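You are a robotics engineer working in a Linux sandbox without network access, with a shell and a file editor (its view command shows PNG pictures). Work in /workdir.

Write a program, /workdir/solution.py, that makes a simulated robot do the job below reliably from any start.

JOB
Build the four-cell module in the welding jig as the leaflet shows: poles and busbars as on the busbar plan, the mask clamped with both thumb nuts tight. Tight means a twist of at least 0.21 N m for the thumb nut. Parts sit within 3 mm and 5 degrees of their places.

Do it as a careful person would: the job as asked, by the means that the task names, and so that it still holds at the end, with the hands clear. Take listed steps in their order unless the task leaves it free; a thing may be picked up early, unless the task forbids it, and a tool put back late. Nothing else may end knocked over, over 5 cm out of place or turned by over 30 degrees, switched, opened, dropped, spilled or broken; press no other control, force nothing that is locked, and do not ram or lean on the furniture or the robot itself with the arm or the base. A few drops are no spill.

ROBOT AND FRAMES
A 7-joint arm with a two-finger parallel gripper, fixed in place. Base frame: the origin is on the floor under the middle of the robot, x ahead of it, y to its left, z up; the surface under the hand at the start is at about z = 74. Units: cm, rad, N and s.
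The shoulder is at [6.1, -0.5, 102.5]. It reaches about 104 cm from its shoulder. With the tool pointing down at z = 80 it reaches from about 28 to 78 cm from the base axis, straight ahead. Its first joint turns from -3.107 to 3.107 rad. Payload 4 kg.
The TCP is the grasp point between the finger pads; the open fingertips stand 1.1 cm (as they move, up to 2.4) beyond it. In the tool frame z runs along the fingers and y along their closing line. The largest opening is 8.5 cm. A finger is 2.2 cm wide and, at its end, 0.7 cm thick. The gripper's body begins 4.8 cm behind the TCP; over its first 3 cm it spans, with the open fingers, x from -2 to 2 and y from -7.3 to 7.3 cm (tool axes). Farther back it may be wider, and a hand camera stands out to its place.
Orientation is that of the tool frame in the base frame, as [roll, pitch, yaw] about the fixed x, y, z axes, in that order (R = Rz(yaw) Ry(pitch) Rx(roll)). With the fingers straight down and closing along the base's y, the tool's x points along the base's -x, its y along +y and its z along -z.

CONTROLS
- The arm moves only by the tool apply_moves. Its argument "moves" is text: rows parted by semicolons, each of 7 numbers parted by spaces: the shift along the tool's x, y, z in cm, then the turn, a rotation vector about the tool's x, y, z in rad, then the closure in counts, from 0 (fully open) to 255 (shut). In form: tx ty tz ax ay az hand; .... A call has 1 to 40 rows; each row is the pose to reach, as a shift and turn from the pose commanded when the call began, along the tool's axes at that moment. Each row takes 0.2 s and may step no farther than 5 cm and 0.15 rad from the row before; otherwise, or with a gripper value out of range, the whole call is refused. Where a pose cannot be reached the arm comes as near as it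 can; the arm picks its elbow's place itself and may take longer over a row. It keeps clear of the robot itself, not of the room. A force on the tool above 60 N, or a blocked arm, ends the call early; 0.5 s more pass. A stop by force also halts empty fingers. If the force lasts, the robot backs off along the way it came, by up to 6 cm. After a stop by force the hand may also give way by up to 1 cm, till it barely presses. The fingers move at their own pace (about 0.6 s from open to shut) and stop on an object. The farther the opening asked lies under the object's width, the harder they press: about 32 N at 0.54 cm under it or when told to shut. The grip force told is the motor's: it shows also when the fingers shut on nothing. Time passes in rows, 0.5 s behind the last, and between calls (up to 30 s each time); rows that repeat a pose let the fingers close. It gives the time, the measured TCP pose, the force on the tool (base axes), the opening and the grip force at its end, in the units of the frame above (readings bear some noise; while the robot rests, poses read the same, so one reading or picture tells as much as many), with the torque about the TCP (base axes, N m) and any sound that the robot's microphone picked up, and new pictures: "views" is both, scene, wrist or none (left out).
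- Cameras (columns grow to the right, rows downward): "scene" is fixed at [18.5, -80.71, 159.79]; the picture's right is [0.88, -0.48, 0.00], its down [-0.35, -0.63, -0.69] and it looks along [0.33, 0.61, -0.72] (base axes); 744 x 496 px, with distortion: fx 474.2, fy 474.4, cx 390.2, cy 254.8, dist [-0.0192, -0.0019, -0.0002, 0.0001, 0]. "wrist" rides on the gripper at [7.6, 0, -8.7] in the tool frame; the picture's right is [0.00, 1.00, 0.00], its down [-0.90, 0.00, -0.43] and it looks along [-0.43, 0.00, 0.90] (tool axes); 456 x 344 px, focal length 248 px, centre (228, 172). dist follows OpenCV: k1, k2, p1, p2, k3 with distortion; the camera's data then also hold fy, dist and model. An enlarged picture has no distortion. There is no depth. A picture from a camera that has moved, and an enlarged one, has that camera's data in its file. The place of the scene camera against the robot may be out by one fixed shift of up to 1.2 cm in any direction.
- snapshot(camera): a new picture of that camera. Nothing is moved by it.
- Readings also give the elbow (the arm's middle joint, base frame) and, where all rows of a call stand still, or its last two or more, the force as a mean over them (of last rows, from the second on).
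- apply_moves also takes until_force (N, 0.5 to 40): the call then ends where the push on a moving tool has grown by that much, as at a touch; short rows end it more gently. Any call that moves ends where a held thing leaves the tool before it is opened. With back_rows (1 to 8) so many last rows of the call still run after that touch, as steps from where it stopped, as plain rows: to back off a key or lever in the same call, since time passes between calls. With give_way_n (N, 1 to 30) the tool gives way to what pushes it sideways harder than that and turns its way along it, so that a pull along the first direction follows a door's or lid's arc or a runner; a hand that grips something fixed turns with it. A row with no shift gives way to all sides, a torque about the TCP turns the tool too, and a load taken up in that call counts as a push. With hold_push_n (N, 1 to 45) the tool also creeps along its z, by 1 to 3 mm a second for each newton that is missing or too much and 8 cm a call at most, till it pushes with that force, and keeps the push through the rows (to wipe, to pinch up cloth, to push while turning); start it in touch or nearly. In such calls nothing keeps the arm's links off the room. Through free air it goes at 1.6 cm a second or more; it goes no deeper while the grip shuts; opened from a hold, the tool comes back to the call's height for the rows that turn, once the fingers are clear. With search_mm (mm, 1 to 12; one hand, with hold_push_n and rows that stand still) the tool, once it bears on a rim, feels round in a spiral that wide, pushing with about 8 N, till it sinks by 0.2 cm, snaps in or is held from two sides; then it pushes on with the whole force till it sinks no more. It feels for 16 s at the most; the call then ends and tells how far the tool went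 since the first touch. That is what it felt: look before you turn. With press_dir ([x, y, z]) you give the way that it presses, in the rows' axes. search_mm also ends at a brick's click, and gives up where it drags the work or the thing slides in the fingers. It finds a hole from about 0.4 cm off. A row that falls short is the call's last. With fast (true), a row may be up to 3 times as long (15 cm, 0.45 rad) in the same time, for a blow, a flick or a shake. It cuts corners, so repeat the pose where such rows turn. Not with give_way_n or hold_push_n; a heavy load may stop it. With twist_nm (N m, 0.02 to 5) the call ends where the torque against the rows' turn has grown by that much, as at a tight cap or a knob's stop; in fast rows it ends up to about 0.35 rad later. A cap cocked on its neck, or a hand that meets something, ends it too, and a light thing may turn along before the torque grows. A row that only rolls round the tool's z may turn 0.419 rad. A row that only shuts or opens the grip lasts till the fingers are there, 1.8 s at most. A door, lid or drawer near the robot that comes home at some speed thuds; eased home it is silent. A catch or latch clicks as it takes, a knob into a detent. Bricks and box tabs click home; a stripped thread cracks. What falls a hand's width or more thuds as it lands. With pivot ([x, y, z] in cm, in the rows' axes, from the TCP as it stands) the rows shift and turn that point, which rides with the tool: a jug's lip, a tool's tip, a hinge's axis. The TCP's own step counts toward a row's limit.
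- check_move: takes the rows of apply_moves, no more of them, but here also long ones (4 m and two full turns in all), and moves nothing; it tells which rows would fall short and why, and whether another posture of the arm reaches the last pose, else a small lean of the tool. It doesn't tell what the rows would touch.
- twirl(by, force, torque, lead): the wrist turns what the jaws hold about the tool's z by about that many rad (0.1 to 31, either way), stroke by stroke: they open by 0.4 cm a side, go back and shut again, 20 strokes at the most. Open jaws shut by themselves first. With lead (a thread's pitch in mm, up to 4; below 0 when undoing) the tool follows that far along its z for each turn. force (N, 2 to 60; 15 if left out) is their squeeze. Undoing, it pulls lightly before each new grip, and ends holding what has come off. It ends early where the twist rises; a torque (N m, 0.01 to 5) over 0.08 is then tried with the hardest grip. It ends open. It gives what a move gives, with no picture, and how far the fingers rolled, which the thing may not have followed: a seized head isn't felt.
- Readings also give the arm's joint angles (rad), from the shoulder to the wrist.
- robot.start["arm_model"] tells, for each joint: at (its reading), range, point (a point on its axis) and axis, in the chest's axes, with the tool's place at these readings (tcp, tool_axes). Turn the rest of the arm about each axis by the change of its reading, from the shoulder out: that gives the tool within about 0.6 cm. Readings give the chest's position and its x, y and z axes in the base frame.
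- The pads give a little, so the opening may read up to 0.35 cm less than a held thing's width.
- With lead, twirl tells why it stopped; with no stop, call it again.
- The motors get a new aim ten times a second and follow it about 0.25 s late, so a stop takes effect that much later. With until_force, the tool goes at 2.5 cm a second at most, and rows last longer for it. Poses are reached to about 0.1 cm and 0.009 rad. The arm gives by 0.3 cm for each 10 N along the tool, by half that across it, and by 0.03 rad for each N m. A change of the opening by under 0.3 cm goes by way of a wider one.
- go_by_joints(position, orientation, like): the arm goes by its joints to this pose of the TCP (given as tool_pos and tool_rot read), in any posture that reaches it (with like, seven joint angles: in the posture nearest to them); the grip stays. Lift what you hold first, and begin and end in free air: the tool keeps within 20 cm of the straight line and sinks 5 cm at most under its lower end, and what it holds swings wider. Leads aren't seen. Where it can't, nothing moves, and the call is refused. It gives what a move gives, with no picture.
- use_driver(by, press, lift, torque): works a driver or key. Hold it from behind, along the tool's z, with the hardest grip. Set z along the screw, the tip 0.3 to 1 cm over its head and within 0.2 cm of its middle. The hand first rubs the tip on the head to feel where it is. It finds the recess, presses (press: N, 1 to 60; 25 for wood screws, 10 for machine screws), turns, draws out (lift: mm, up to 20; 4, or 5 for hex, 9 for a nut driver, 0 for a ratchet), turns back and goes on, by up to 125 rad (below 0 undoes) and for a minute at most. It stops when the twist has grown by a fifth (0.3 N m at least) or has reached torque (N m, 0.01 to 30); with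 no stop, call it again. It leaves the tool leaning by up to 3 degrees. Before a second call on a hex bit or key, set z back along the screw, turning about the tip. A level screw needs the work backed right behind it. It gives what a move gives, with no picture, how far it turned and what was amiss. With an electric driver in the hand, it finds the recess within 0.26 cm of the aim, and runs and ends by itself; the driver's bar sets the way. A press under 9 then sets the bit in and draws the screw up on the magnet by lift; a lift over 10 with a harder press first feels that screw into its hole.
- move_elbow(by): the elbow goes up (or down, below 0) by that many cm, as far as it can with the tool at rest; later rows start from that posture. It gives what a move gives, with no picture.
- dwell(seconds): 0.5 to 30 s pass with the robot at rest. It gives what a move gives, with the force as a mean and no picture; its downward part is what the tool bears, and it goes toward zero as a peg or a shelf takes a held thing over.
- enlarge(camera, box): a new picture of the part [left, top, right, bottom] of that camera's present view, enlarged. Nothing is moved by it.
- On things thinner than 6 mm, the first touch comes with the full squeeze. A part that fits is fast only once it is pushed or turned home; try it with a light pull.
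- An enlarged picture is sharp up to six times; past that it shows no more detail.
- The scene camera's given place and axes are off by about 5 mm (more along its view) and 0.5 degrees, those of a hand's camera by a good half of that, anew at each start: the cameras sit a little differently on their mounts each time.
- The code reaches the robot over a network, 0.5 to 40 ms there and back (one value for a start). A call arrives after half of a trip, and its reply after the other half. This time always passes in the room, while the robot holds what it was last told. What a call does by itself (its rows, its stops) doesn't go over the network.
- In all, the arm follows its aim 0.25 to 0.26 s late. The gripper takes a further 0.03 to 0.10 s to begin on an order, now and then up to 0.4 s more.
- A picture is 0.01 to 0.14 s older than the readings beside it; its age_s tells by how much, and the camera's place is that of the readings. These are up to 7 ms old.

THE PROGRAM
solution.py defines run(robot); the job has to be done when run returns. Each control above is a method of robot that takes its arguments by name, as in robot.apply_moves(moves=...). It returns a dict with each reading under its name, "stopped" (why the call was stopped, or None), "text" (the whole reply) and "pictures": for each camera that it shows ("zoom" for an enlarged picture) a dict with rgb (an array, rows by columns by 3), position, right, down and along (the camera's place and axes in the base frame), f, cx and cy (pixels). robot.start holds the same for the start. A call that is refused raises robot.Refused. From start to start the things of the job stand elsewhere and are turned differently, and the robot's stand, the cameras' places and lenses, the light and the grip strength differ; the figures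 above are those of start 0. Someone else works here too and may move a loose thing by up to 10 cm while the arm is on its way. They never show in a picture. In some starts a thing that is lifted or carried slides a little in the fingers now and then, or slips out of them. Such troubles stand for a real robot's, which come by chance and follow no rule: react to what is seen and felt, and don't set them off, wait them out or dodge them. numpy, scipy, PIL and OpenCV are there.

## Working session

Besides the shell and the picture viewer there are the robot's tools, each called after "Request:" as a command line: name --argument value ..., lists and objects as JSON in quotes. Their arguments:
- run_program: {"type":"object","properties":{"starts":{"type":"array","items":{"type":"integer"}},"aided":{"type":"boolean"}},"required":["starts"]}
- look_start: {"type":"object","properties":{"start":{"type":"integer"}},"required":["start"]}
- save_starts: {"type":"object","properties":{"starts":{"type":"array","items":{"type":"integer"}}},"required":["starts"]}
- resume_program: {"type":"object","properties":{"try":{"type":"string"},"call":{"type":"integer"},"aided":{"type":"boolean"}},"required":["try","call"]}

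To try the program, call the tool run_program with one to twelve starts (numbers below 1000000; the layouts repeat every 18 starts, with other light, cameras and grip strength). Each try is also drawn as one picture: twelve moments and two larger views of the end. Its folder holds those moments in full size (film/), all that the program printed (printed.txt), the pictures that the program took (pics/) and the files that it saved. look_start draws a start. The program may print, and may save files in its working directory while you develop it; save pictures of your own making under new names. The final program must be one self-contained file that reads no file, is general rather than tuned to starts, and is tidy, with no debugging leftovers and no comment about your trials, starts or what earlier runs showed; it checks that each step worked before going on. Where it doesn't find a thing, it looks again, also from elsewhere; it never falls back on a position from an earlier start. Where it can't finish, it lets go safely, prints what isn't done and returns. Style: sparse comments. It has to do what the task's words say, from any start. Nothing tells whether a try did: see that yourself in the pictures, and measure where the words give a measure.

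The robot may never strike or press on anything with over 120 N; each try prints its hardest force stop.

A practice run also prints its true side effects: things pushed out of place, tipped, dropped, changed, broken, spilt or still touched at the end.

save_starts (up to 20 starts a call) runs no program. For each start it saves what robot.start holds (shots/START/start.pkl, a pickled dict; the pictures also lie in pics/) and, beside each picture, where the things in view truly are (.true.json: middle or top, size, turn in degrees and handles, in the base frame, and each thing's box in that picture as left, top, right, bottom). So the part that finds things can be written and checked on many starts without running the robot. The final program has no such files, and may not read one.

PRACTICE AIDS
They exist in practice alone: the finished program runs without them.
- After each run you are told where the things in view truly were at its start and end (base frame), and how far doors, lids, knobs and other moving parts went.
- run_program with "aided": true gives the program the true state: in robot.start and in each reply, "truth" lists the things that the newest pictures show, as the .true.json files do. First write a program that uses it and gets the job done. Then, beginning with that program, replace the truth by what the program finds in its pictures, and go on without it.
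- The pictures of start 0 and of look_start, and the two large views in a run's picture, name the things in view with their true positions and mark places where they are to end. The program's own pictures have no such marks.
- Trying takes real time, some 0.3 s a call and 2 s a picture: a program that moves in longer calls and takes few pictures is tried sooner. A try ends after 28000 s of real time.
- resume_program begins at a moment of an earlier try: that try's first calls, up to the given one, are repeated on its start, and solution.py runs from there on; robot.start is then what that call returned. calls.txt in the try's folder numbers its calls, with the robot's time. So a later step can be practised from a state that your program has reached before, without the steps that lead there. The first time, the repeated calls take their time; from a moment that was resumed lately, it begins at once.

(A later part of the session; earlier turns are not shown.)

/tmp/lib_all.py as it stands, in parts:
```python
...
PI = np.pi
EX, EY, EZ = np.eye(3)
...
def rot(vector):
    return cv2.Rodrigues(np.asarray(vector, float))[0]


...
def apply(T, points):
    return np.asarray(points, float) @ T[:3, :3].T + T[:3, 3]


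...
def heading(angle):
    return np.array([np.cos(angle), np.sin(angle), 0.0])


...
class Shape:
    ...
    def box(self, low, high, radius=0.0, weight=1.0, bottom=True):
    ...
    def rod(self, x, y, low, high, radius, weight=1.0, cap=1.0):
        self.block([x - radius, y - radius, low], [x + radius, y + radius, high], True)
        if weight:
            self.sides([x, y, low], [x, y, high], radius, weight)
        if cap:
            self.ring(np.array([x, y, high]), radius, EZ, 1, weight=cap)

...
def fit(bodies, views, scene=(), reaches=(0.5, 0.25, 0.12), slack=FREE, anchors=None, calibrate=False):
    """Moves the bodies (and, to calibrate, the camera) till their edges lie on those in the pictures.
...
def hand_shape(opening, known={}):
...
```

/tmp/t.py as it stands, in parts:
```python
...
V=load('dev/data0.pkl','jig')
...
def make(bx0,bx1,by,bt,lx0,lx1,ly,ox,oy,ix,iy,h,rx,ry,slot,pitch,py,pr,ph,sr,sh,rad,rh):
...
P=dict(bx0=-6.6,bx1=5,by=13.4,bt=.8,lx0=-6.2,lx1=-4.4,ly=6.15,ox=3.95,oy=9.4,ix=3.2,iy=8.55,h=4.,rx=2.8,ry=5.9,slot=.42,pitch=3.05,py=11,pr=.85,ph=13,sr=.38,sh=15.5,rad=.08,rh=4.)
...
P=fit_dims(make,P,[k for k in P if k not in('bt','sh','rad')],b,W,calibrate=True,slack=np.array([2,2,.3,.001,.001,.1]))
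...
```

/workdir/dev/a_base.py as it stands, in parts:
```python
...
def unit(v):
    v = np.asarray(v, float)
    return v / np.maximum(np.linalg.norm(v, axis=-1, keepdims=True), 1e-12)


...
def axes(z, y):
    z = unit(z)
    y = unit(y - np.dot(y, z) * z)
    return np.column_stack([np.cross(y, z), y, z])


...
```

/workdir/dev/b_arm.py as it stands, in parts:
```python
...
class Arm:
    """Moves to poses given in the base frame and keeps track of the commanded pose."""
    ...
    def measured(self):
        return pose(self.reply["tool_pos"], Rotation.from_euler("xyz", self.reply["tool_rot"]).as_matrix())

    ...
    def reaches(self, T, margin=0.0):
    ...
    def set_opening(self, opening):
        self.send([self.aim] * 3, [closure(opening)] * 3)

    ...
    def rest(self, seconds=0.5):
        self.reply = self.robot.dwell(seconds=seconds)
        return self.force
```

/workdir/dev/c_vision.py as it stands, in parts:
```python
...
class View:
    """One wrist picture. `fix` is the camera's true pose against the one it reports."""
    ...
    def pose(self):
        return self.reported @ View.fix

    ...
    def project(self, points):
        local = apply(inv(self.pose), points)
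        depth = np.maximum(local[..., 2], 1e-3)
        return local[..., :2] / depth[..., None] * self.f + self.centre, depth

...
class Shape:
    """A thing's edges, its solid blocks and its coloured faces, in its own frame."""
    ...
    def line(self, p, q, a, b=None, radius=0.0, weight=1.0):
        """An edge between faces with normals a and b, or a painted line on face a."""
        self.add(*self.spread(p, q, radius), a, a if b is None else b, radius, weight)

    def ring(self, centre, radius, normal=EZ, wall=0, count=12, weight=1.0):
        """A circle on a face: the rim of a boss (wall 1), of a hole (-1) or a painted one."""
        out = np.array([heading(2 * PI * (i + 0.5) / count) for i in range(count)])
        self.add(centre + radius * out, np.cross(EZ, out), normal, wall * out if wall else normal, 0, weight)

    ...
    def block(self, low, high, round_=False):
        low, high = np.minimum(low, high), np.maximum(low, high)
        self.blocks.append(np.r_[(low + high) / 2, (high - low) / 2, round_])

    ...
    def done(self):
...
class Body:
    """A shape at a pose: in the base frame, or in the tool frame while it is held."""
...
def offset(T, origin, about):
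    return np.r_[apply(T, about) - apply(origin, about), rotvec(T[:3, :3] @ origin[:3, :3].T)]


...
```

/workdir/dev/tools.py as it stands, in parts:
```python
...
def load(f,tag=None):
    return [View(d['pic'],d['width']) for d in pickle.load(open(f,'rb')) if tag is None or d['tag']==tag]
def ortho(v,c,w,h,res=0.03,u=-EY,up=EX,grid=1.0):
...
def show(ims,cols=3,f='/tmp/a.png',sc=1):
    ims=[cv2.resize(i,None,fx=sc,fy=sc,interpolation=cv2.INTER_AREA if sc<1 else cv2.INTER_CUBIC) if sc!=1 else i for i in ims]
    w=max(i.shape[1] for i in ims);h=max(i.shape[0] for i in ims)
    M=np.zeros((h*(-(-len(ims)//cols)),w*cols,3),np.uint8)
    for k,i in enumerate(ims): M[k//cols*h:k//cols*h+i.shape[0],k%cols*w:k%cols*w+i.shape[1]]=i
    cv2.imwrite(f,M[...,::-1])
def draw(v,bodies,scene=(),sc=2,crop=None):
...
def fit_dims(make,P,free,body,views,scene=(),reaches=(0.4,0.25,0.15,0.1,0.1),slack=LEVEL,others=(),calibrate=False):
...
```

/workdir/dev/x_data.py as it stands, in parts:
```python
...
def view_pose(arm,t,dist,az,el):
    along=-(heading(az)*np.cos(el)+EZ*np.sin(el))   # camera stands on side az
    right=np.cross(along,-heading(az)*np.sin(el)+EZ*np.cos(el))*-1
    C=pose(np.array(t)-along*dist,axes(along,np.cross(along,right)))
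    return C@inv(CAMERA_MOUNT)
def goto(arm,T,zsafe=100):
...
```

View /tmp/a.png

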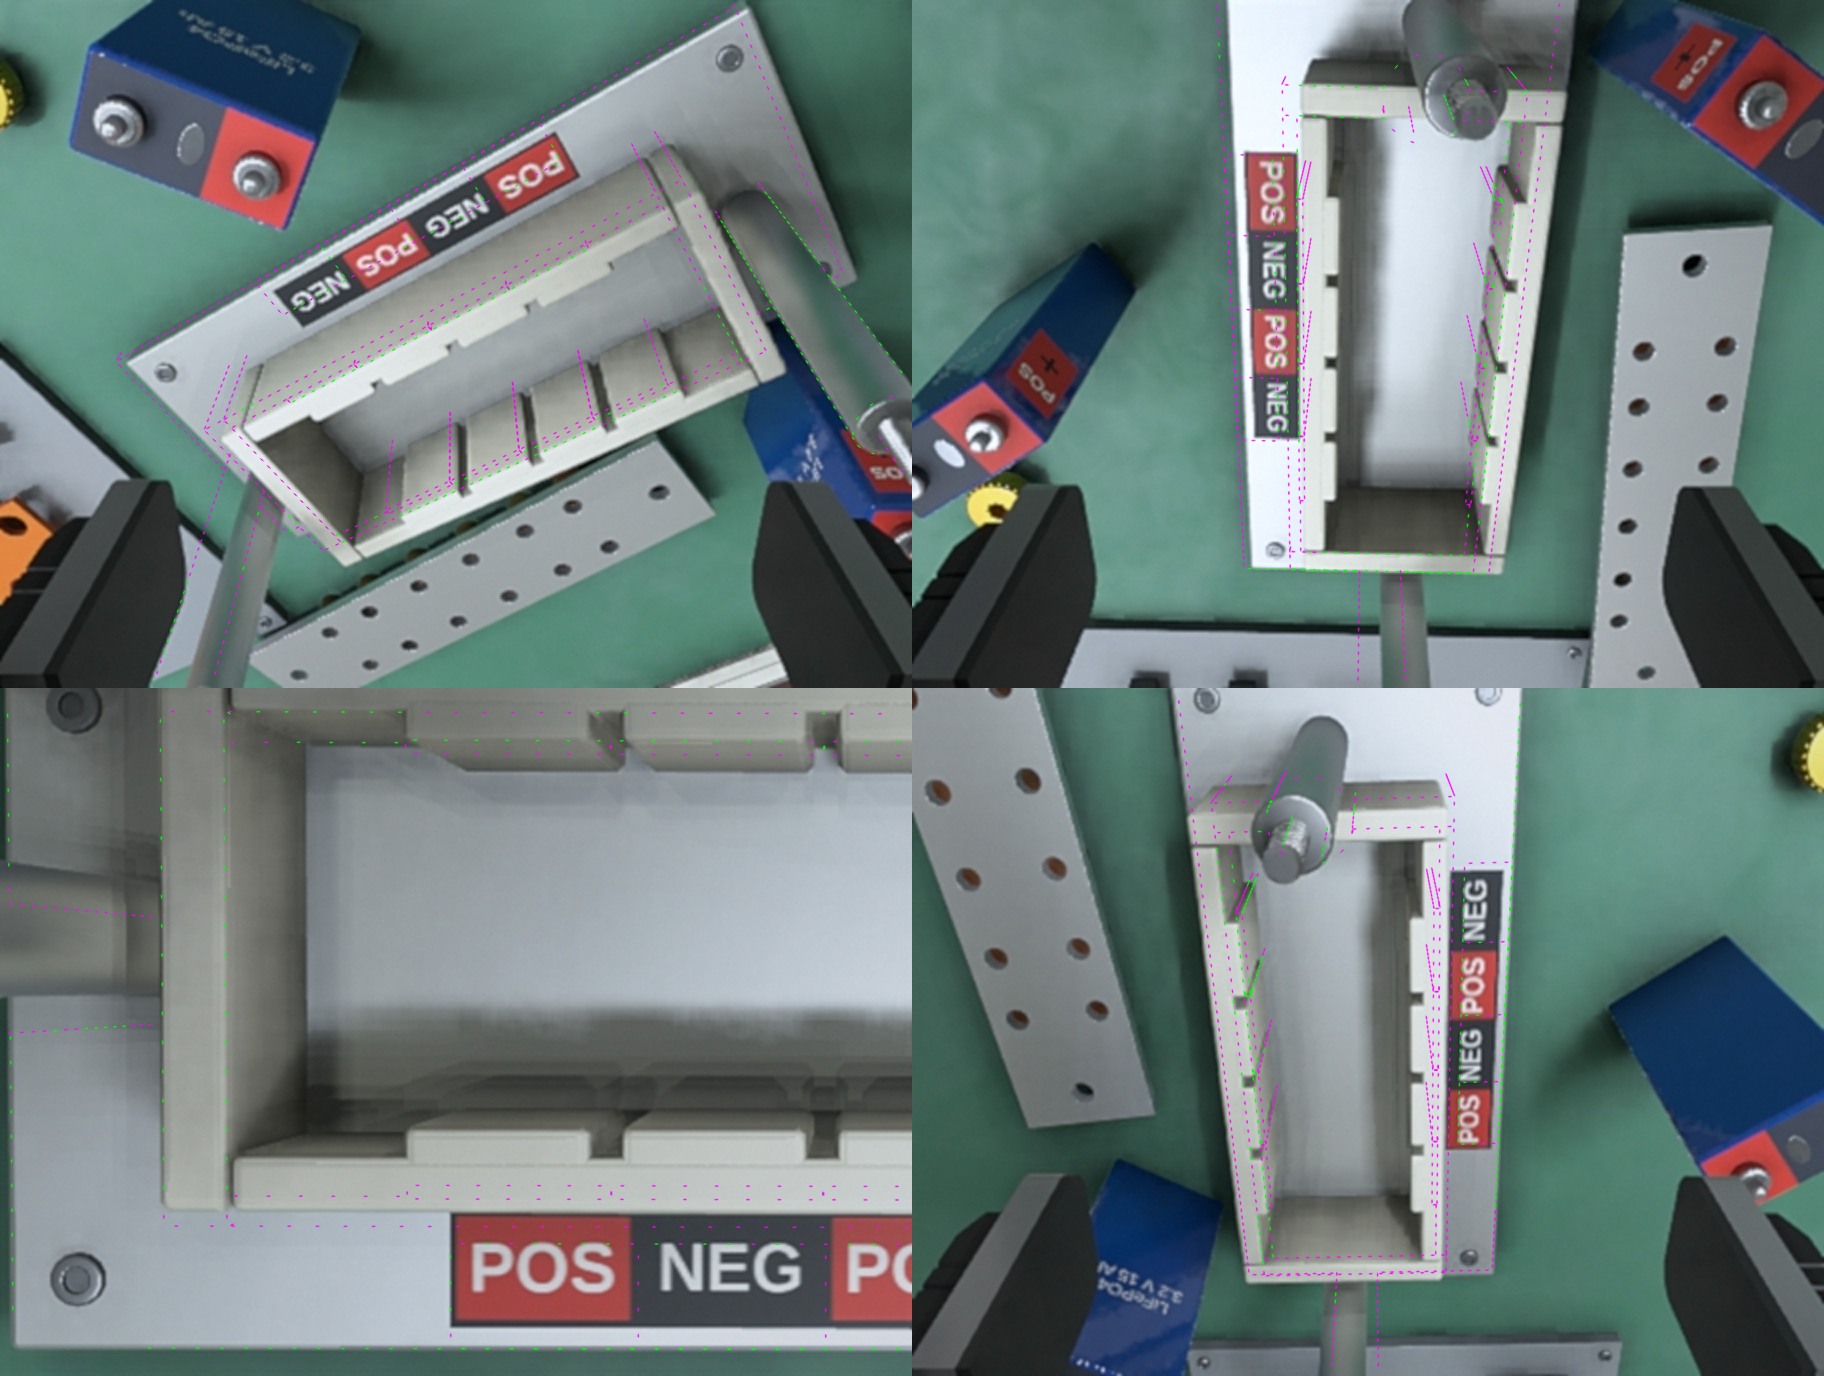

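```bash
cd /workdir; python3 - <<'E'
s=open('/tmp/t.py').read()
i=s.index("b=Body(")
s=s[:i]+'''
def flat(bx0,bx1,by,lx0,lx1,ly):
    s=Shape('jig')
    s.box([bx0,-by,-.8],[bx1,by,0],0.05,bottom=False)
    for x in (lx0,lx1): s.line([x,-ly,0],[x,ly,0],EZ)
    for k in (-1,-.5,0,.5,1): s.line([lx0,k*ly,0],[lx1,k*ly,0],EZ)
    s.block([-4,-9.5,0],[4,9.5,4.5])
    return s.done()
F=dict(bx0=-6.65,bx1=4.95,by=13.4,lx0=-6.28,lx1=-4.45,ly=6.15)
b=Body(flat(**F),pose([61.05,-6.25,74.8])); W=V[::3]; SL=np.array([2,2,.3,.001,.001,.1])
fit([b],W,reaches=(.5,.4,.3,.2),slack=SL,calibrate=True); print(b.T[:3,3],b.score)
F=fit_dims(flat,F,['bx0','bx1','by','lx1','ly'],b,V,calibrate=True,slack=SL,reaches=(.25,.15,.1,.1))
P.update(F); print(View.fix)
for h in (3.5,3.75,4,4.25,4.5,4.75,5):
    P['h']=P['rh']=h; c=Body(make(**P),b.T.copy()); fit([c],W,reaches=(.15,),slack=SL*.01); print(h,c.score)
show([ortho(V[i],[61,-.25,78.8],12,12,.025) for i in (1,10,19,28)],4)
pickle.dump(View.fix,open('dev/fix0.pkl','wb'))
'''
open('/tmp/t.py','w').write(s)
E
time python3 /tmp/t.py
```

```text
[60.998 -6.019 75.188] 0.7172581809650777
bx0=-6.636(0.005), bx1=5.039(0.007), by=13.381(0.006), lx1=-4.330(0.007), ly=6.150(0.007) | rms 0.023 n 3445/4219 [60.982 -6.023 75.187] [-0.054  0.002  0.393]
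[[ 1.     0.006  0.002 -0.212]
 [-0.006  1.     0.007 -0.181]
 [-0.002 -0.007  1.    -0.331]
 [ 0.     0.     0.     1.   ]]
3.5 0.4626126970593478
3.75 0.46871895627511767
4 0.49590964129629866
4.25 0.5399014680312073
4.5 0.5887646560678818
4.75 0.5477412746161691
5 0.5103647819678269
real	0m5.054s
user	0m4.979s
sys	0m0.290s
```

View /tmp/a.png

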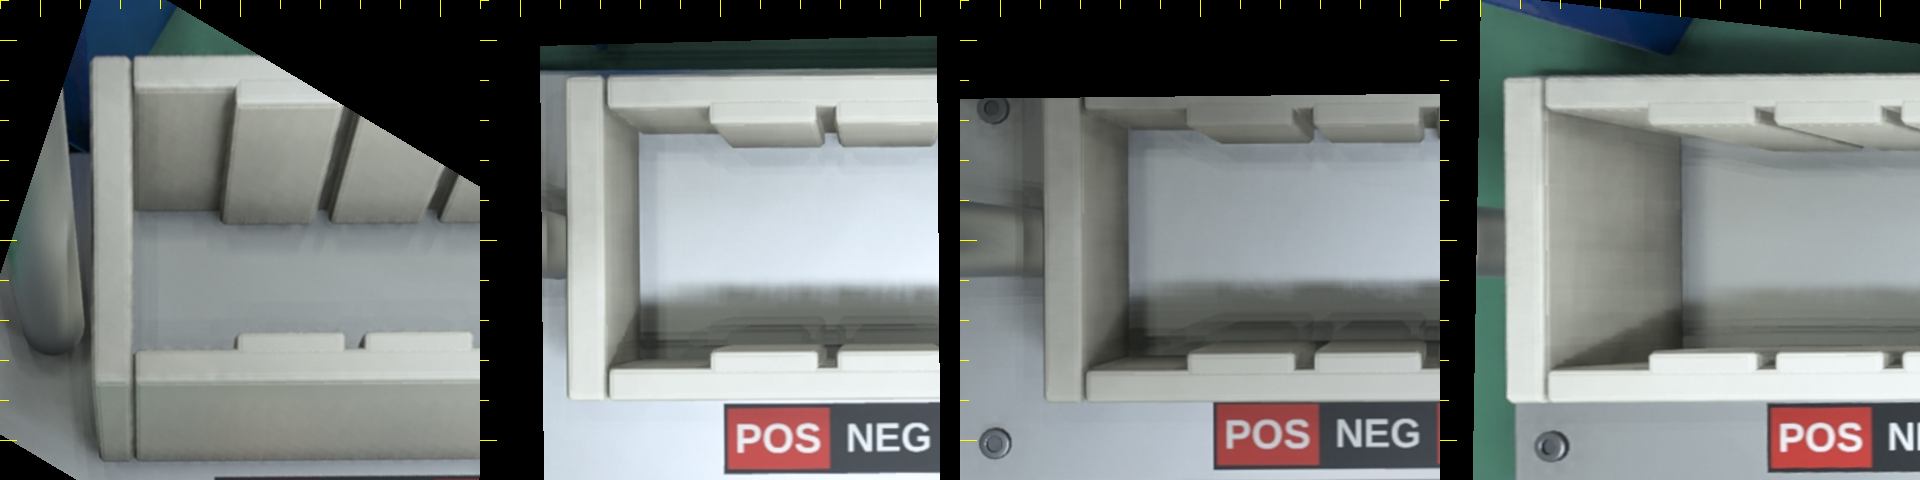

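```bash
cd /workdir; python3 - <<'E'
s=open('/tmp/t.py').read()
i=s.index("for h in (3.5")
s=s[:i]+'''
P.update(h=4.5,rh=4.5,ox=4,ix=3.25,rx=2.85,bt=1.2,ph=13.2)
b=Body(make(**P),pose([61,-6,75.2]))
P=fit_dims(make,P,[k for k in P if k not in('bt','sh','rad','lx0')],b,W,calibrate=True,slack=SL,reaches=(.3,.2,.15,.1))
P=fit_dims(make,P,[k for k in P if k not in('sh',)],b,V,calibrate=True,slack=SL,reaches=(.15,.1,.1,.08,.08))
print(View.fix); pickle.dump(View.fix,open('dev/fix0.pkl','wb'))
for v in V[::3]:
    c=Body(b.shape,b.T.copy()); fit([c],[v],reaches=(.15,.1),slack=np.array([2,2,.001,.0001,.0001,.1])); print(offset(c.T,b.T,np.zeros(3)),round(c.score,2))
show([draw(V[i],[b],sc=2) for i in (0,6,19,27)],2)
'''
open('/tmp/t.py','w').write(s)
E
time python3 /tmp/t.py
```

```text
[60.998 -6.019 75.188] 0.7172581809650777
bx0=-6.636(0.005), bx1=5.039(0.007), by=13.381(0.006), lx1=-4.330(0.007), ly=6.150(0.007) | rms 0.023 n 3445/4219 [60.982 -6.023 75.187] [-0.054  0.002  0.393]
[[ 1.     0.006  0.002 -0.212]
 [-0.006  1.     0.007 -0.181]
 [-0.002 -0.007  1.    -0.331]
 [ 0.     0.     0.     1.   ]]
bx0=-6.693(0.007), bx1=4.976(0.010), by=13.390(0.008), lx1=-4.390(0.009), ly=6.147(0.012), ox=3.982(0.005), oy=9.442(0.007), ix=3.159(0.010), iy=8.478(0.009), h=4.438(0.020), rx=2.752(0.006), ry=5.962(0.013), slot=0.424(0.014), pitch=3.087(0.008), py=10.759(0.006), pr=0.885(0.004), ph=12.652(0.063), sr=0.372(0.013), rh=4.407(0.024) | rms 0.027 n 6241/8221 [61.03  -6.042 75.187] [-0.016  0.067  0.106]
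bx0=-6.698(0.005), bx1=4.993(0.006), by=13.389(0.007), bt=1.199(0.500), lx0=-6.339(0.005), lx1=-4.390(0.006), ly=6.159(0.008), ox=3.964(0.004), oy=9.424(0.006), ix=3.171(0.006), iy=8.494(0.007), h=4.439(0.013), rx=2.773(0.005), ry=5.952(0.009), slot=0.437(0.011), pitch=3.083(0.005), py=10.751(0.005), pr=0.884(0.003), ph=12.487(0.048), sr=0.374(0.010), rad=0.041(0.015), rh=4.418(0.016) | rms 0.022 n 11192/14831 [61.04  -6.041 75.172] [-0.027  0.013  0.19 ]
[[ 1.     0.003  0.001 -0.192]
 [-0.003  1.     0.008 -0.192]
 [-0.001 -0.008  1.    -0.354]
 [ 0.     0.     0.     1.   ]]
[ 0.01   0.005  0.    -0.    -0.     0.001] 0.7
[-0.004 -0.007  0.     0.     0.    -0.   ] 0.77
[-0.014  0.002  0.    -0.     0.     0.   ] 0.71
[ 0.006 -0.007 -0.     0.     0.    -0.001] 0.66
[ 0.003 -0.007  0.    -0.     0.    -0.001] 0.78
[-0.    -0.007  0.     0.    -0.    -0.001] 0.78
[-0.004  0.011  0.     0.    -0.    -0.   ] 0.75
[ 0.01 -0.01 -0.   -0.   -0.   -0.  ] 0.79
[ 0.018  0.008 -0.     0.     0.     0.001] 0.8
[-0.026  0.006 -0.     0.     0.     0.001] 0.72
[-0.     0.017  0.    -0.    -0.    -0.   ] 0.7
real	0m18.957s
user	0m18.872s
sys	0m0.296s
```

View /tmp/a.png

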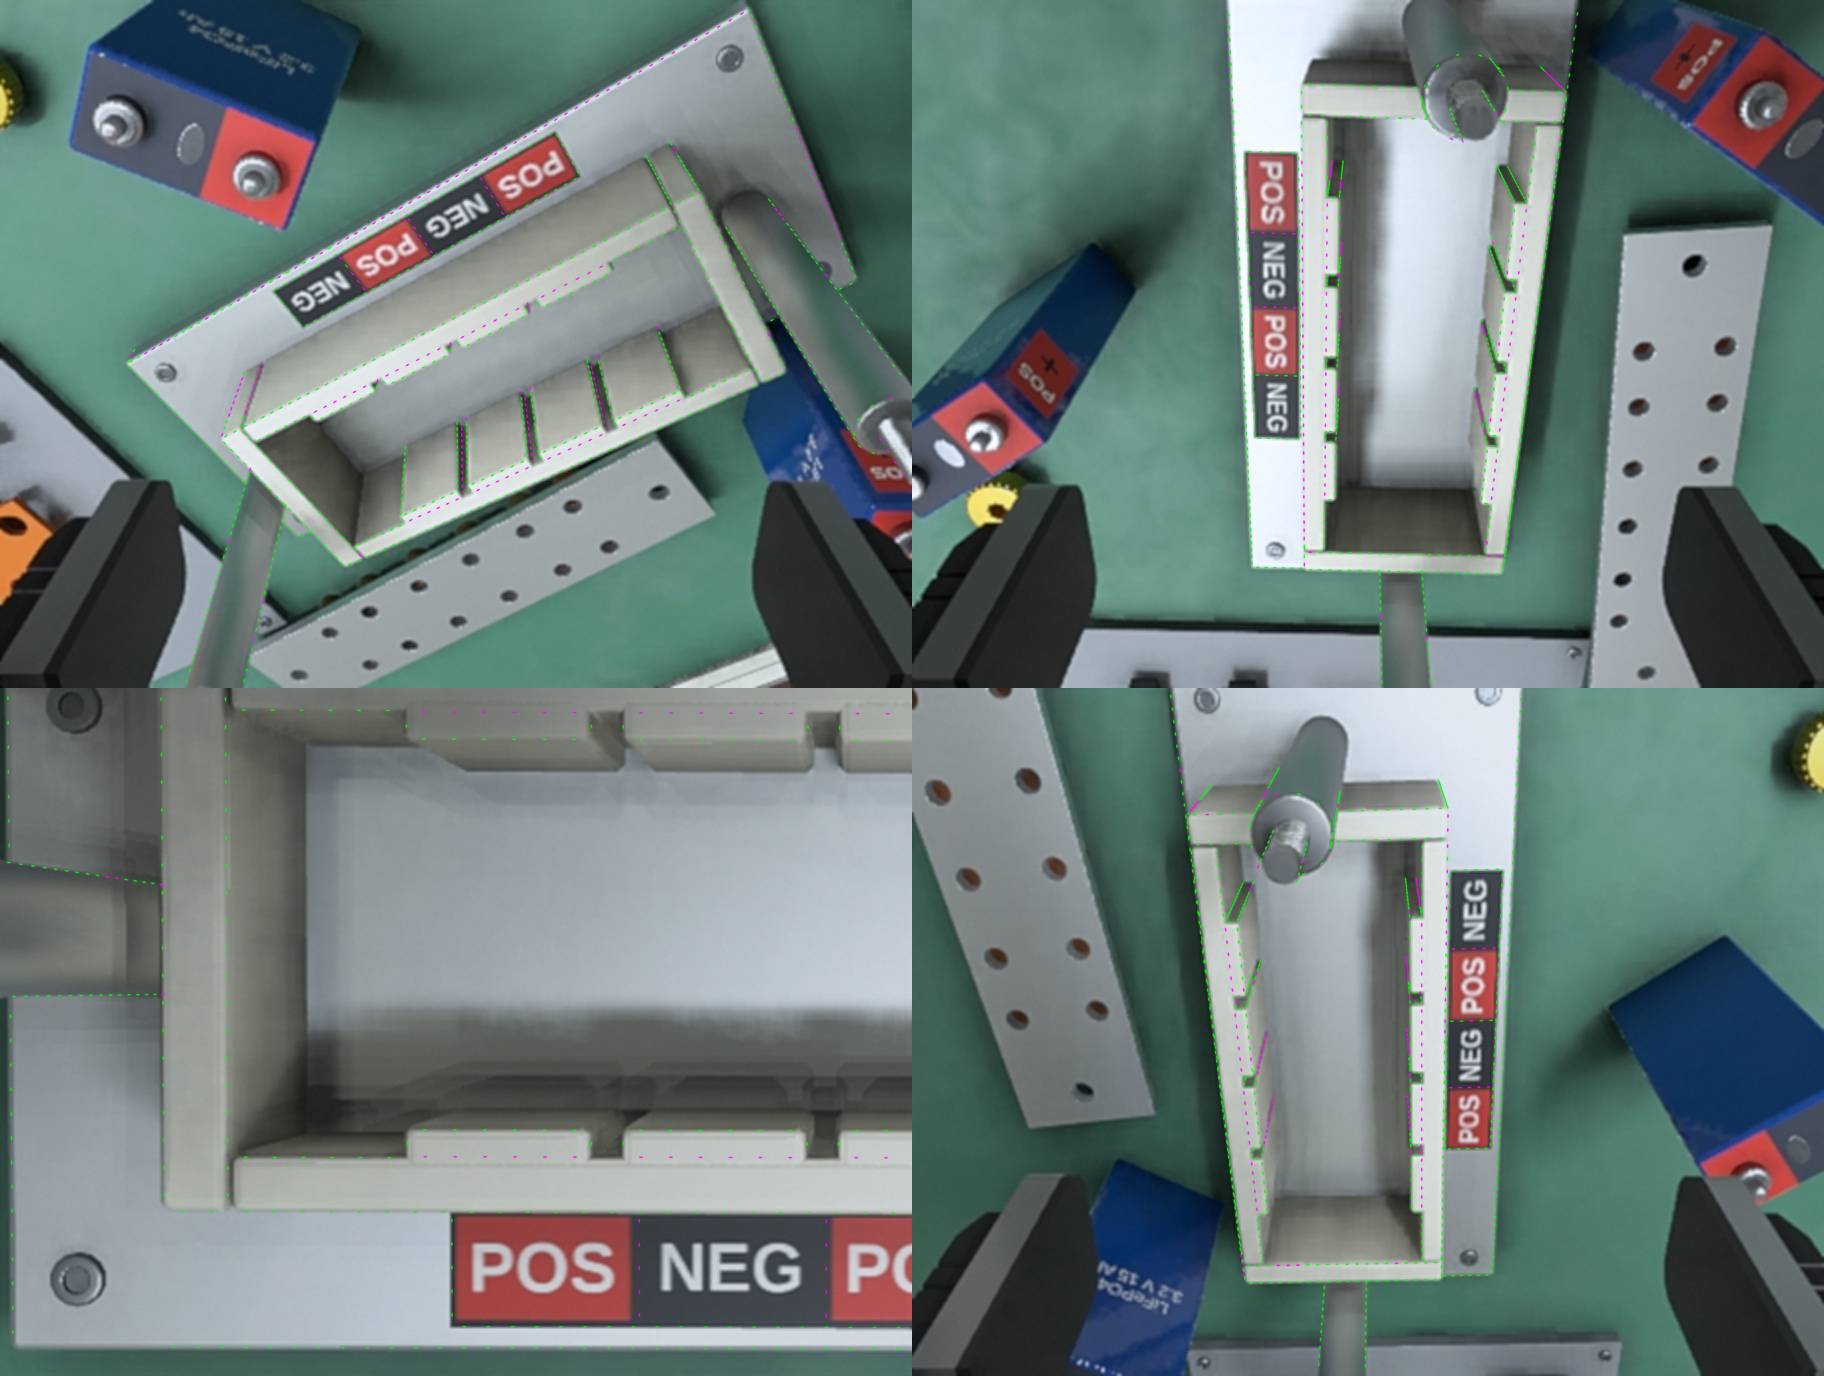

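```bash
cd /workdir; cat > /tmp/t.py <<'E'
import sys; sys.path.insert(0,'/workdir/dev')
from tools import *
View.fix=pickle.load(open('dev/fix0.pkl','rb'))
V=load('dev/data0.pkl','cell'); a=np.radians(125); X=heading(a); Y=heading(a+PI/2); c=np.array([47,-6.4,85.])
ims=[ortho(V[1],c,7,7,.02,Y,-X),ortho(V[3],c,7,7,.02,Y,EZ),ortho(V[5],c,7,7,.02,X,EZ),ortho(V[9],c-Y*2.7*-1-EZ*2,7,7,.02,X,EZ)]
V=load('dev/data0.pkl','bus'); c=np.array([53.5,-29,75.95])
ims+=[ortho(V[9],c,7,7,.02),ortho(V[3],c-EX*.9,7,7,.02,-EY,EZ),ortho(V[8],c-EX*5,7,7,.02),ortho(V[2],c-EX*5.9,7,7,.02,-EY,EZ)]
V=load('dev/data0.pkl','nut'); c=np.array([43.2,-16.1,75.7])
ims+=[ortho(V[1],c,7,7,.02),ortho(V[2],c,7,7,.02,EX,EZ)]
V=load('dev/data0.pkl','mask'); c=np.array([72.6,-14.2,75.9])
ims+=[V[1].rgb[:,50:400],V[3].rgb[:,50:400]]
show(ims,4)
E
python3 /tmp/t.py
```

```text
(no output)
```

View /tmp/a.png

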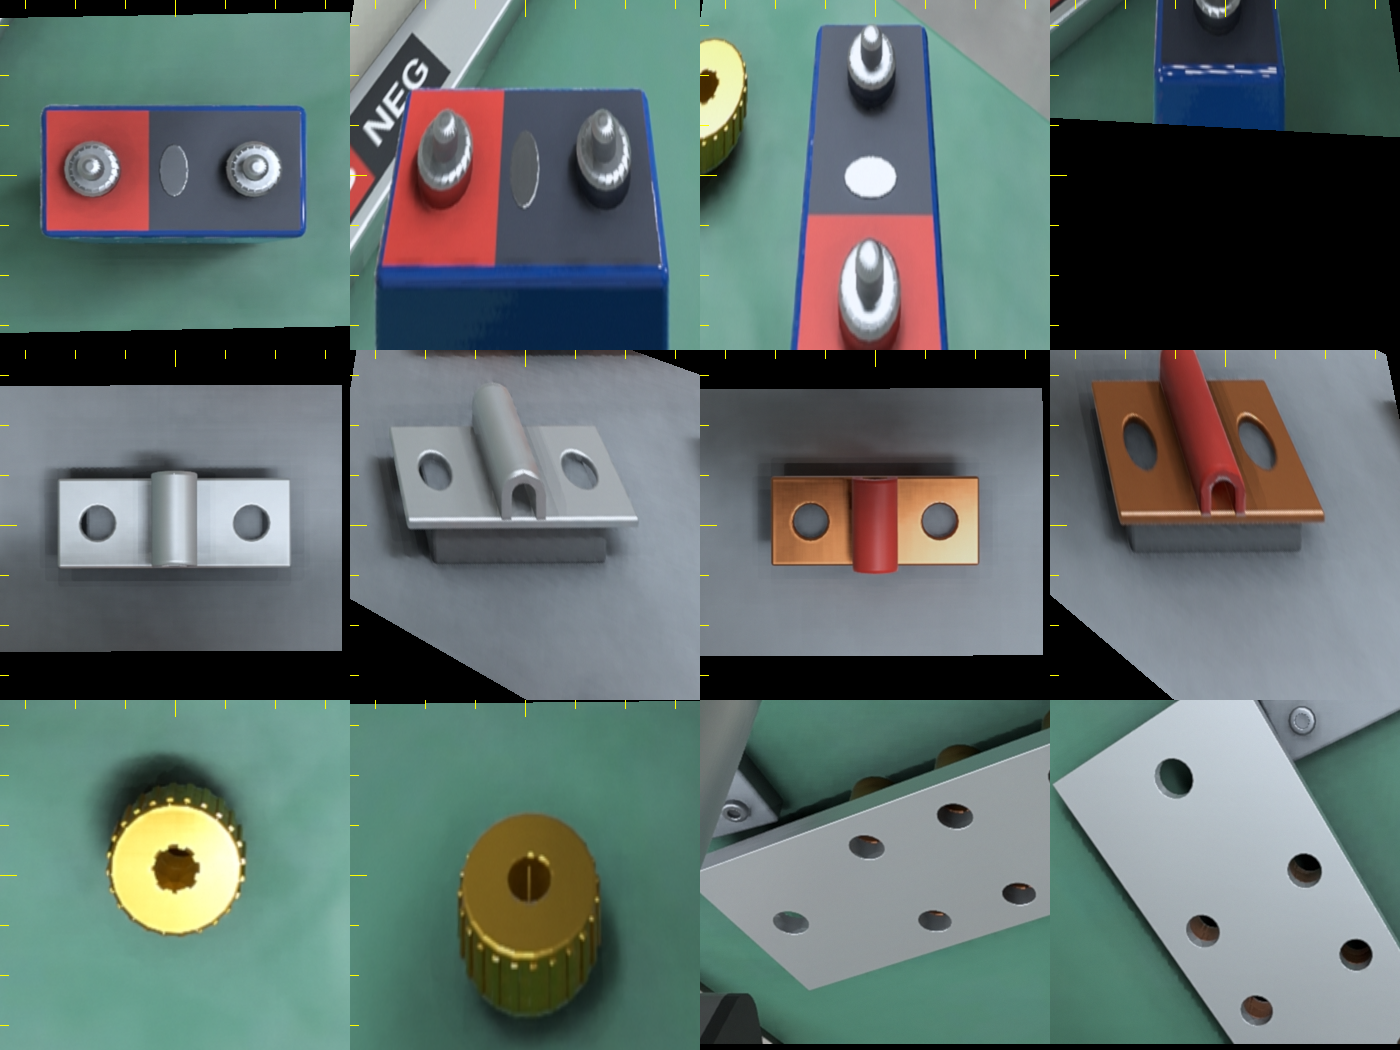

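```bash
cd /workdir; cat > /tmp/t.py <<'E'
import sys; sys.path.insert(0,'/workdir/dev')
from tools import *
View.fix=pickle.load(open('dev/fix0.pkl','rb'))
SL=np.array([2,2,.001,.001,.001,.1]); ims=[]
def cell(t,w,h,rad,ty,br,bh,pr,ph,red,inset):
    s=Shape('c',.3); s.box([-t/2,-w/2,0],[t/2,w/2,h],rad)
    for g in (1,-1): s.rod(0,g*ty,h,bh,br); s.rod(0,g*ty,bh,ph,pr,cap=0)
    if red:
        s.line([-1.2,red,h],[1.2,red,h],EZ)
        for g in (1,-1): s.line([g*(t/2-inset),-2.5,h],[g*(t/2-inset),2.5,h],EZ); s.line([-1.2,g*(w/2-inset),h],[1.2,g*(w/2-inset),h],EZ)
    return s.done()
V=load('dev/data0.pkl','cell'); P=dict(t=2.7,w=5.4,h=10.8,rad=.15,ty=1.6,br=.53,bh=11.25,pr=.22,ph=11.8,red=.5,inset=.1)
b=Body(cell(**P),pose([47,-6.4,74],rot(EZ*np.radians(125+180))))
P=fit_dims(cell,P,[k for k in P if k!='ph'],b,V,slack=SL); ims.append(draw(V[3],[b],sc=1))
V=load('dev/data0.pkl','plate'); P.update(t=2.4,w=6.2,red=0)
b=Body(cell(**P),pose([76.7,25.6,74],rot(EZ*np.radians(-41))))
P=fit_dims(cell,P,['t','w','h','ty','br','bh','pr'],b,V,slack=SL); ims.append(draw(V[1],[b],sc=1))
def bus(l,w,t,hx,hr,lw,lh):
    s=Shape('b',.2); s.box([-l/2,-w/2,0],[l/2,w/2,t],0.02)
    for g in (1,-1): s.ring(np.array([g*hx,0,t]),hr,EZ,-1)
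    s.block([-lw,-w/2,t],[lw,w/2,lh-lw*.4])
    for g in (1,-1): s.line([g*lw,-w/2,lh],[g*lw,w/2,lh],EZ,g*EX,lw)
    for g in (1,-1):
        for q in (1,-1): s.line([g*lw,q*w/2,t],[g*lw,q*w/2,lh-lw],g*EX,q*EY)
    return s.done()
V=load('dev/data0.pkl','bus'); P=dict(l=4.68,w=1.8,t=.15,hx=1.54,hr=.36,lw=.45,lh=1.15)
b=Body(bus(**P),pose([53.5,-29,75.8],rot(EZ*-PI/2))); P=fit_dims(bus,P,list(P),b,V[1::2],slack=SL,reaches=(.2,.15,.1,.1,.06)); ims.append(draw(V[3],[b],sc=1))
P.update(l=4.2,hx=1.3)
b=Body(bus(**P),pose([48.5,-29,75.8],rot(EZ*-PI/2))); P=fit_dims(bus,P,list(P),b,V[0::2],slack=SL,reaches=(.2,.15,.1,.1,.06))
def cover(l,w,t,x1,x2,x3,hy,hr,nx=0,nr=0):
    s=Shape('b',.4); s.box([-l/2,-w/2,-t],[l/2,w/2,0],0.02)
    for g in (1,-1):
        for x in (x1,x2,x3):
            for q in (1,-1): s.ring(np.array([g*x,q*hy,0]),hr,EZ,-1)
        if nx: s.ring(np.array([g*nx,0,0]),nr,EZ,-1)
    return s.done()
V=load('dev/data0.pkl','tray'); P=dict(l=16.8,w=5.4,t=.4,x1=1.54,x2=4.62,x3=7.22,hy=1.6,hr=.65)
b=Body(cover(**P),pose([59.5,-36.5,76.2],rot(EZ*-PI/2))); P=fit_dims(cover,P,list(P),b,V[1::2],slack=SL*[1,1,100,1,1,1],reaches=(.3,.15,.1,.1,.06))
ims.append(ortho(V[2],[56,-36.5,74.8],27.3,27.3,.06))
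V=load('dev/data0.pkl','mask'); P.update(l=24.4,t=.6,hr=.4,nx=10.75,nr=.48)
b=Body(cover(**P),pose([72.6,-14.2,75.9],rot(EZ*np.radians(-84)))); P=fit_dims(cover,P,list(P),b,V,slack=SL*[1,1,100,1,1,1],reaches=(.3,.15,.1,.1,.06)); ims.append(draw(V[1],[b],sc=1))
def nut(r,h,hr):
    s=Shape('n',.3); s.rod(0,0,0,h,r); s.ring(np.array([0,0,h]),hr,EZ,-1);s.ring(np.zeros(3),r,-EZ,1); return s.done()
V=load('dev/data0.pkl','nut'); P=dict(r=1.35,h=1.6,hr=.45)
b=Body(nut(**P),pose([43.2,-16.1,74])); P=fit_dims(nut,P,list(P),b,V,slack=SL*[1,1,1,1,1,.01],reaches=(.3,.15,.1,.1,.06)); ims.append(draw(V[1],[b],sc=1))
V=load('dev/data0.pkl','rack'); ims.append(ortho(V[6],[58,26,74.8],27.3,32,.06))
def sep(t,w,h):
    s=Shape('s',.4); s.box([-t/2,-w/2,0],[t/2,w/2,h],.03); return s.done()
P=dict(t=.3,w=6.2,h=9.8); b=Body(sep(**P),pose([64.5,15.1,74.8],rot(EZ*-PI/2))); P=fit_dims(sep,P,list(P),b,V[1::2],slack=SL*[1,1,1,50,50,1],reaches=(.3,.15,.1,.1,.06)); ims.append(draw(V[5],[b],sc=1))
show(ims,4)
E
python3 /tmp/t.py
```

```text
t=2.632(0.017), w=5.321(0.020), h=10.960(0.009), rad=0.177(0.061), ty=1.595(0.010), br=0.541(0.008), bh=11.352(0.021), pr=0.247(0.015), red=0.484(0.010), inset=0.116(0.009) | rms 0.014 n 1170/1362 [47.074 -6.47  74.   ] [ -0.033  -0.021 -55.065]
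t=2.415(0.028), w=5.730(0.271), h=10.911(0.095), ty=1.574(0.028), br=0.538(0.015), bh=11.685(0.202), pr=0.223(0.025) | rms 0.010 n 158/168 [76.633 25.37  74.   ] [  0.    -0.   -40.77]
l=4.632(0.025), w=1.773(0.015), t=0.142(0.018), hx=1.536(0.016), hr=0.364(0.012), lw=0.444(0.013), lh=1.088(0.038) | rms 0.011 n 469/688 [ 53.548 -29.009  75.8  ] [ -0.001  -0.001 -89.642]
l=4.107(0.023), w=1.765(0.016), t=0.149(0.016), hx=1.293(0.015), hr=0.357(0.011), lw=0.440(0.012), lh=1.082(0.027) | rms 0.010 n 484/650 [ 48.581 -29.022  75.8  ] [ -0.002  -0.002 -89.806]
l=16.736(0.025), w=5.385(0.013), t=0.380(0.024), x1=1.544(0.013), x2=4.634(0.012), x3=7.225(0.013), hy=1.593(0.007), hr=0.646(0.005) | rms 0.015 n 991/1020 [ 59.555 -36.513  76.152] [ -0.014  -0.011 -89.808]
l=24.399(0.031), w=5.441(0.013), t=0.584(0.021), x1=1.548(0.015), x2=4.636(0.014), x3=7.229(0.014), hy=1.594(0.008), hr=0.400(0.006), nx=10.774(0.021), nr=0.429(0.015) | rms 0.016 n 1237/1379 [ 72.61  -14.239  75.851] [ -0.02   -0.021 -84.246]
r=1.277(0.015), h=1.650(0.043), hr=0.423(0.021) | rms 0.010 n 68/99 [ 43.299 -16.105  74.   ] [ 0. -0. -0.]
t=0.278(0.019), w=6.123(0.026), h=9.764(0.024) | rms 0.014 n 281/366 [64.548 15.232 74.802] [  1.097   1.361 -89.759]
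```

View /tmp/a.png

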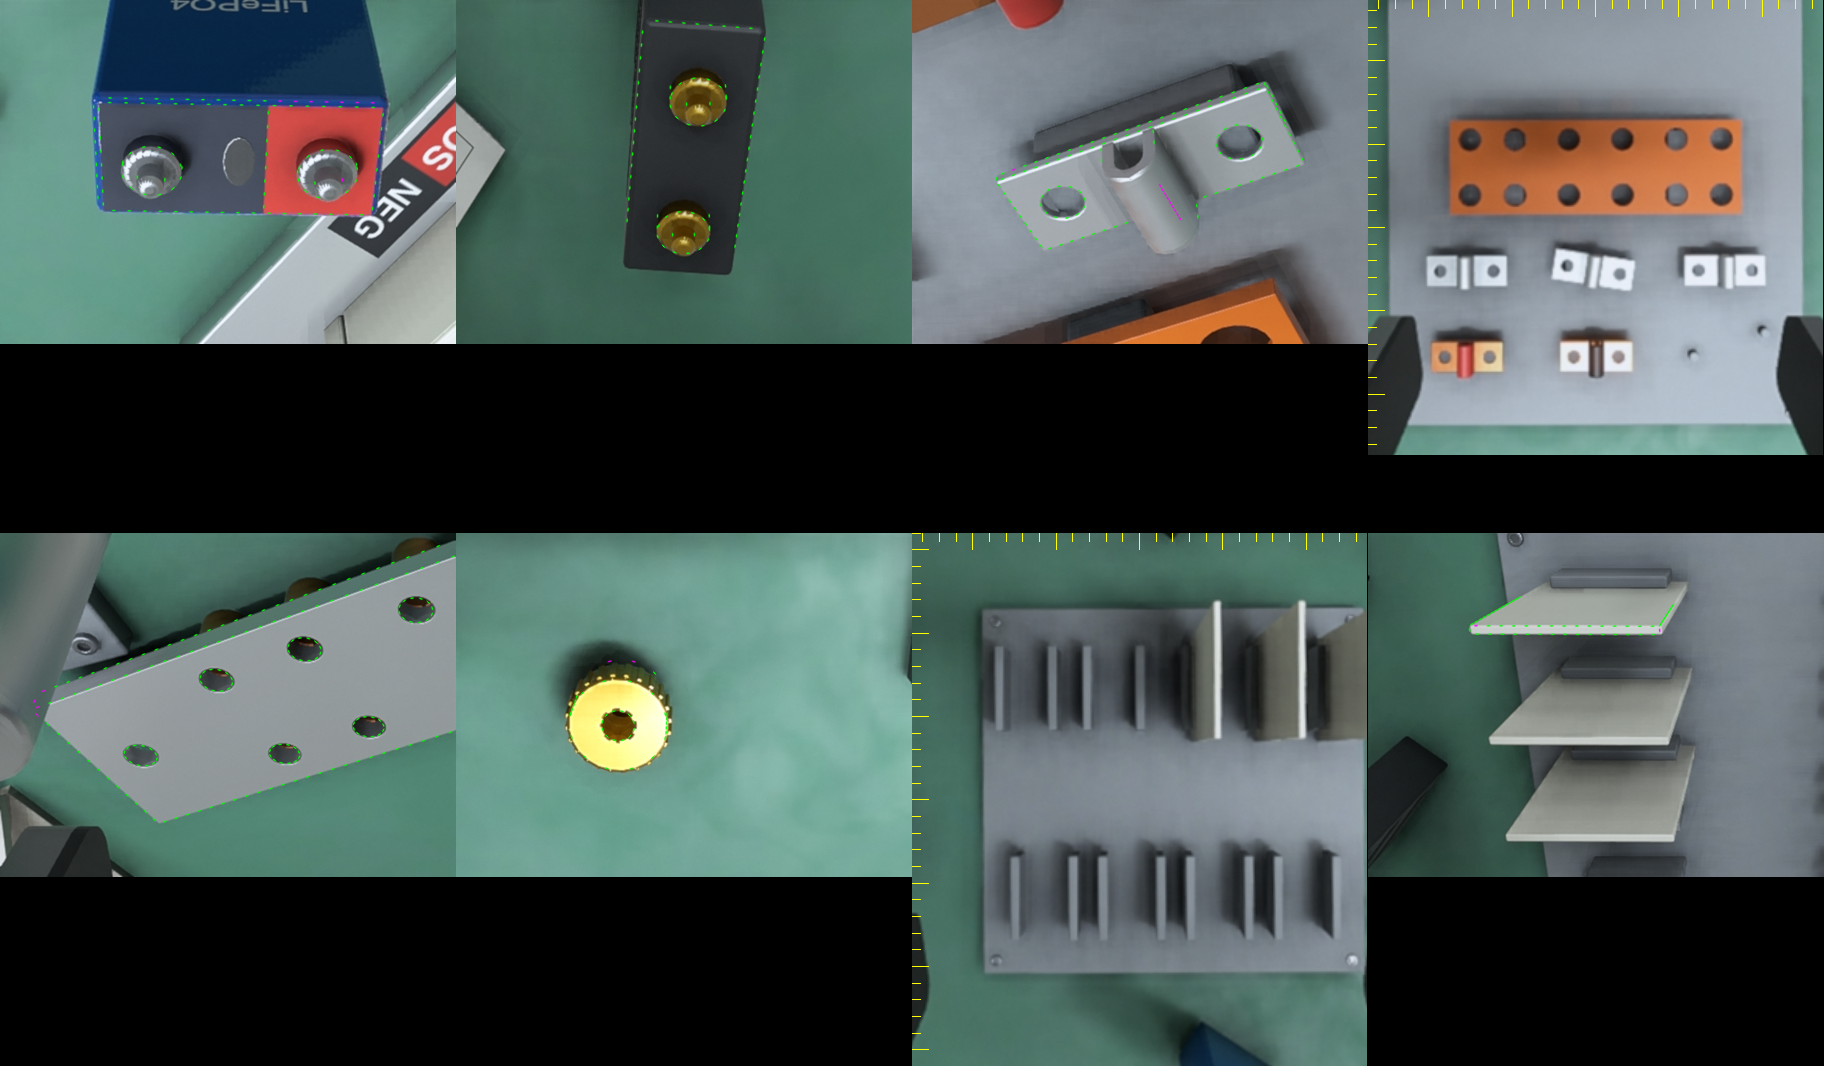

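```bash
cd /workdir; cat > /tmp/t.py <<'E'
import sys; sys.path.insert(0,'/workdir/dev')
from tools import *
View.fix=pickle.load(open('dev/fix0.pkl','rb'))
V=load('dev/data0.pkl','fingers'); ims=[]
for v in (V[0],V[2],V[4],V[6]):
    im=v.rgb.copy(); s=hand_shape(v.opening); print(v.opening)
    for b in s.blocks[:4]:
        C=np.array(list(itertools.product((-1,1),repeat=3)))*b[3:6]+b[:3]
        for i in range(8):
            for j in range(i):
                if bin(i^j).count('1')==1:
                    p,_=v.project(apply(v.tool,C[[i,j]])); cv2.line(im,tuple(p[0].astype(int)),tuple(p[1].astype(int)),(255,255,0),1)
    ims.append(im[130:])
for v in (V[0],V[2],V[4],V[6]): ims.append((255*(v.rgb[130:]/255)**.6).astype(np.uint8))
fs=sorted(glob.glob('runs/009_start0/pics/*zoom.png'))[-7:]
show(ims,4)
print(fs)
E
python3 /tmp/t.py
```

```text
8.52
5.3
2.65
0.28
['runs/009_start0/pics/189_zoom.png', 'runs/009_start0/pics/192_zoom.png', 'runs/009_start0/pics/195_zoom.png', 'runs/009_start0/pics/199_zoom.png', 'runs/009_start0/pics/202_zoom.png', 'runs/009_start0/pics/205_zoom.png', 'runs/009_start0/pics/208_zoom.png']
```

View /tmp/a.png

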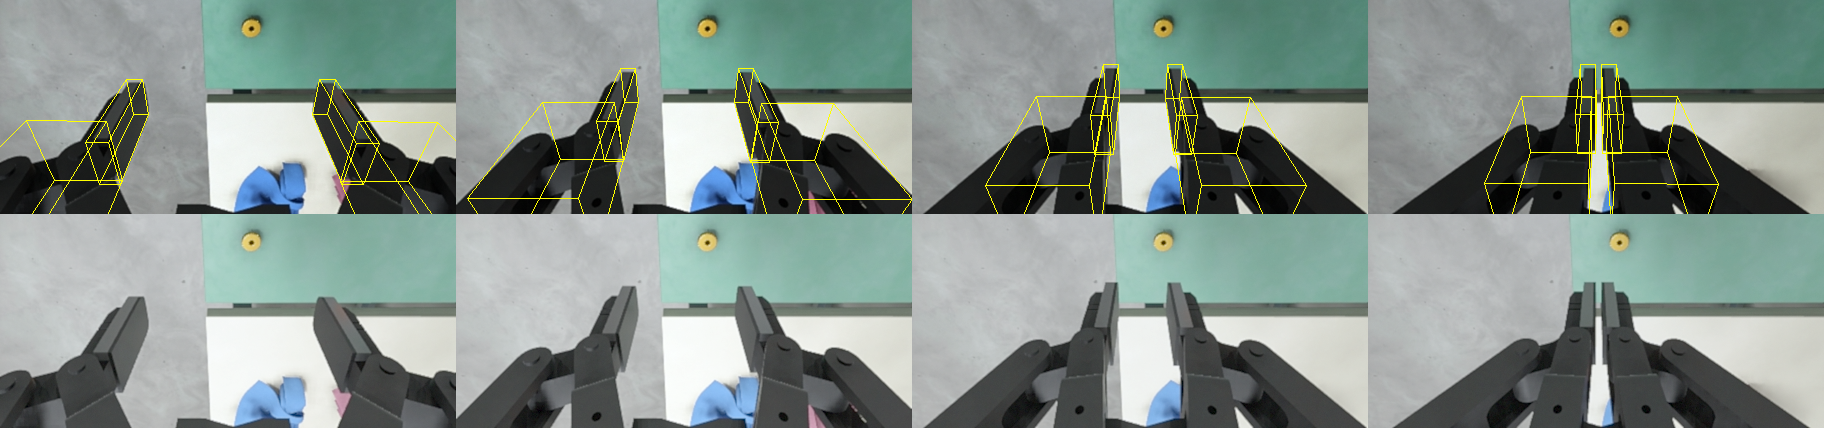

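```bash
cd /workdir; cat > dev/x_data2.py <<'E'
def run(robot):
    arm=Arm(robot); out=[]
    S=robot.start['pictures']['scene']; P=np.array([35,-42,105.]); d=unit(S['position']-P); z=unit(np.cross(d,EZ))
    def zoom():
        arm.rest(); q=arm.measured(); c=apply(q,[0,0,-8])-S['position']; u=np.array([c@S['right'],c@S['down']])/(c@S['along'])*S['f']+[S['cx'],S['cy']]
        r=robot.enlarge(camera='scene',box=[int(u[0]-135),int(u[1]-90),int(u[0]+135),int(u[1]+90)])
        out.append(dict(tag='hand',pic=r['pictures']['zoom'],tool=arm.measured(),width=arm.width))
    zt=unit(d*d[2]-EZ); zt=unit(-EZ+d*d[2])
    for y in (z,-z,np.cross(zt,z)):
        T=pose(P,axes(zt,y)); print(arm.reaches(T)); goto(arm,T,100)
        for w in (8.5,5.4,.3): arm.set_opening(w); zoom()
    arm.set_opening(8.5)
    for p,az in (([45,-40,108],0),([45,-10,108],0),([45,20,108],0),([40,35,108],PI),([45,5,108],PI),([45,-30,108],PI),([50,-30,108],PI/2),([50,20,108],-PI/2)):
        T=pose(p,rot(EZ*az)@np.diag([-1.,1,-1])); goto(arm,T); arm.rest()
        r=robot.snapshot(camera='wrist'); out.append(dict(tag='survey',pic=r['pictures']['wrist'],tool=arm.measured(),width=arm.width))
    for t in ([86,3,86],[84,-36,82]):
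        for az,el in ((PI,.7),(2.4,.8),(-2.4,.8)):
            T=view_pose(arm,t,48,az,el)
            if arm.reaches(T):
                goto(arm,T); arm.rest(); r=robot.snapshot(camera='wrist'); out.append(dict(tag='sign',pic=r['pictures']['wrist'],tool=arm.measured(),width=arm.width))
    pickle.dump(out,open('data.pkl','wb'))
E
cat dev/a_base.py dev/b_arm.py dev/x_data.py dev/x_data2.py > solution.py
```

```text
(no output)
```

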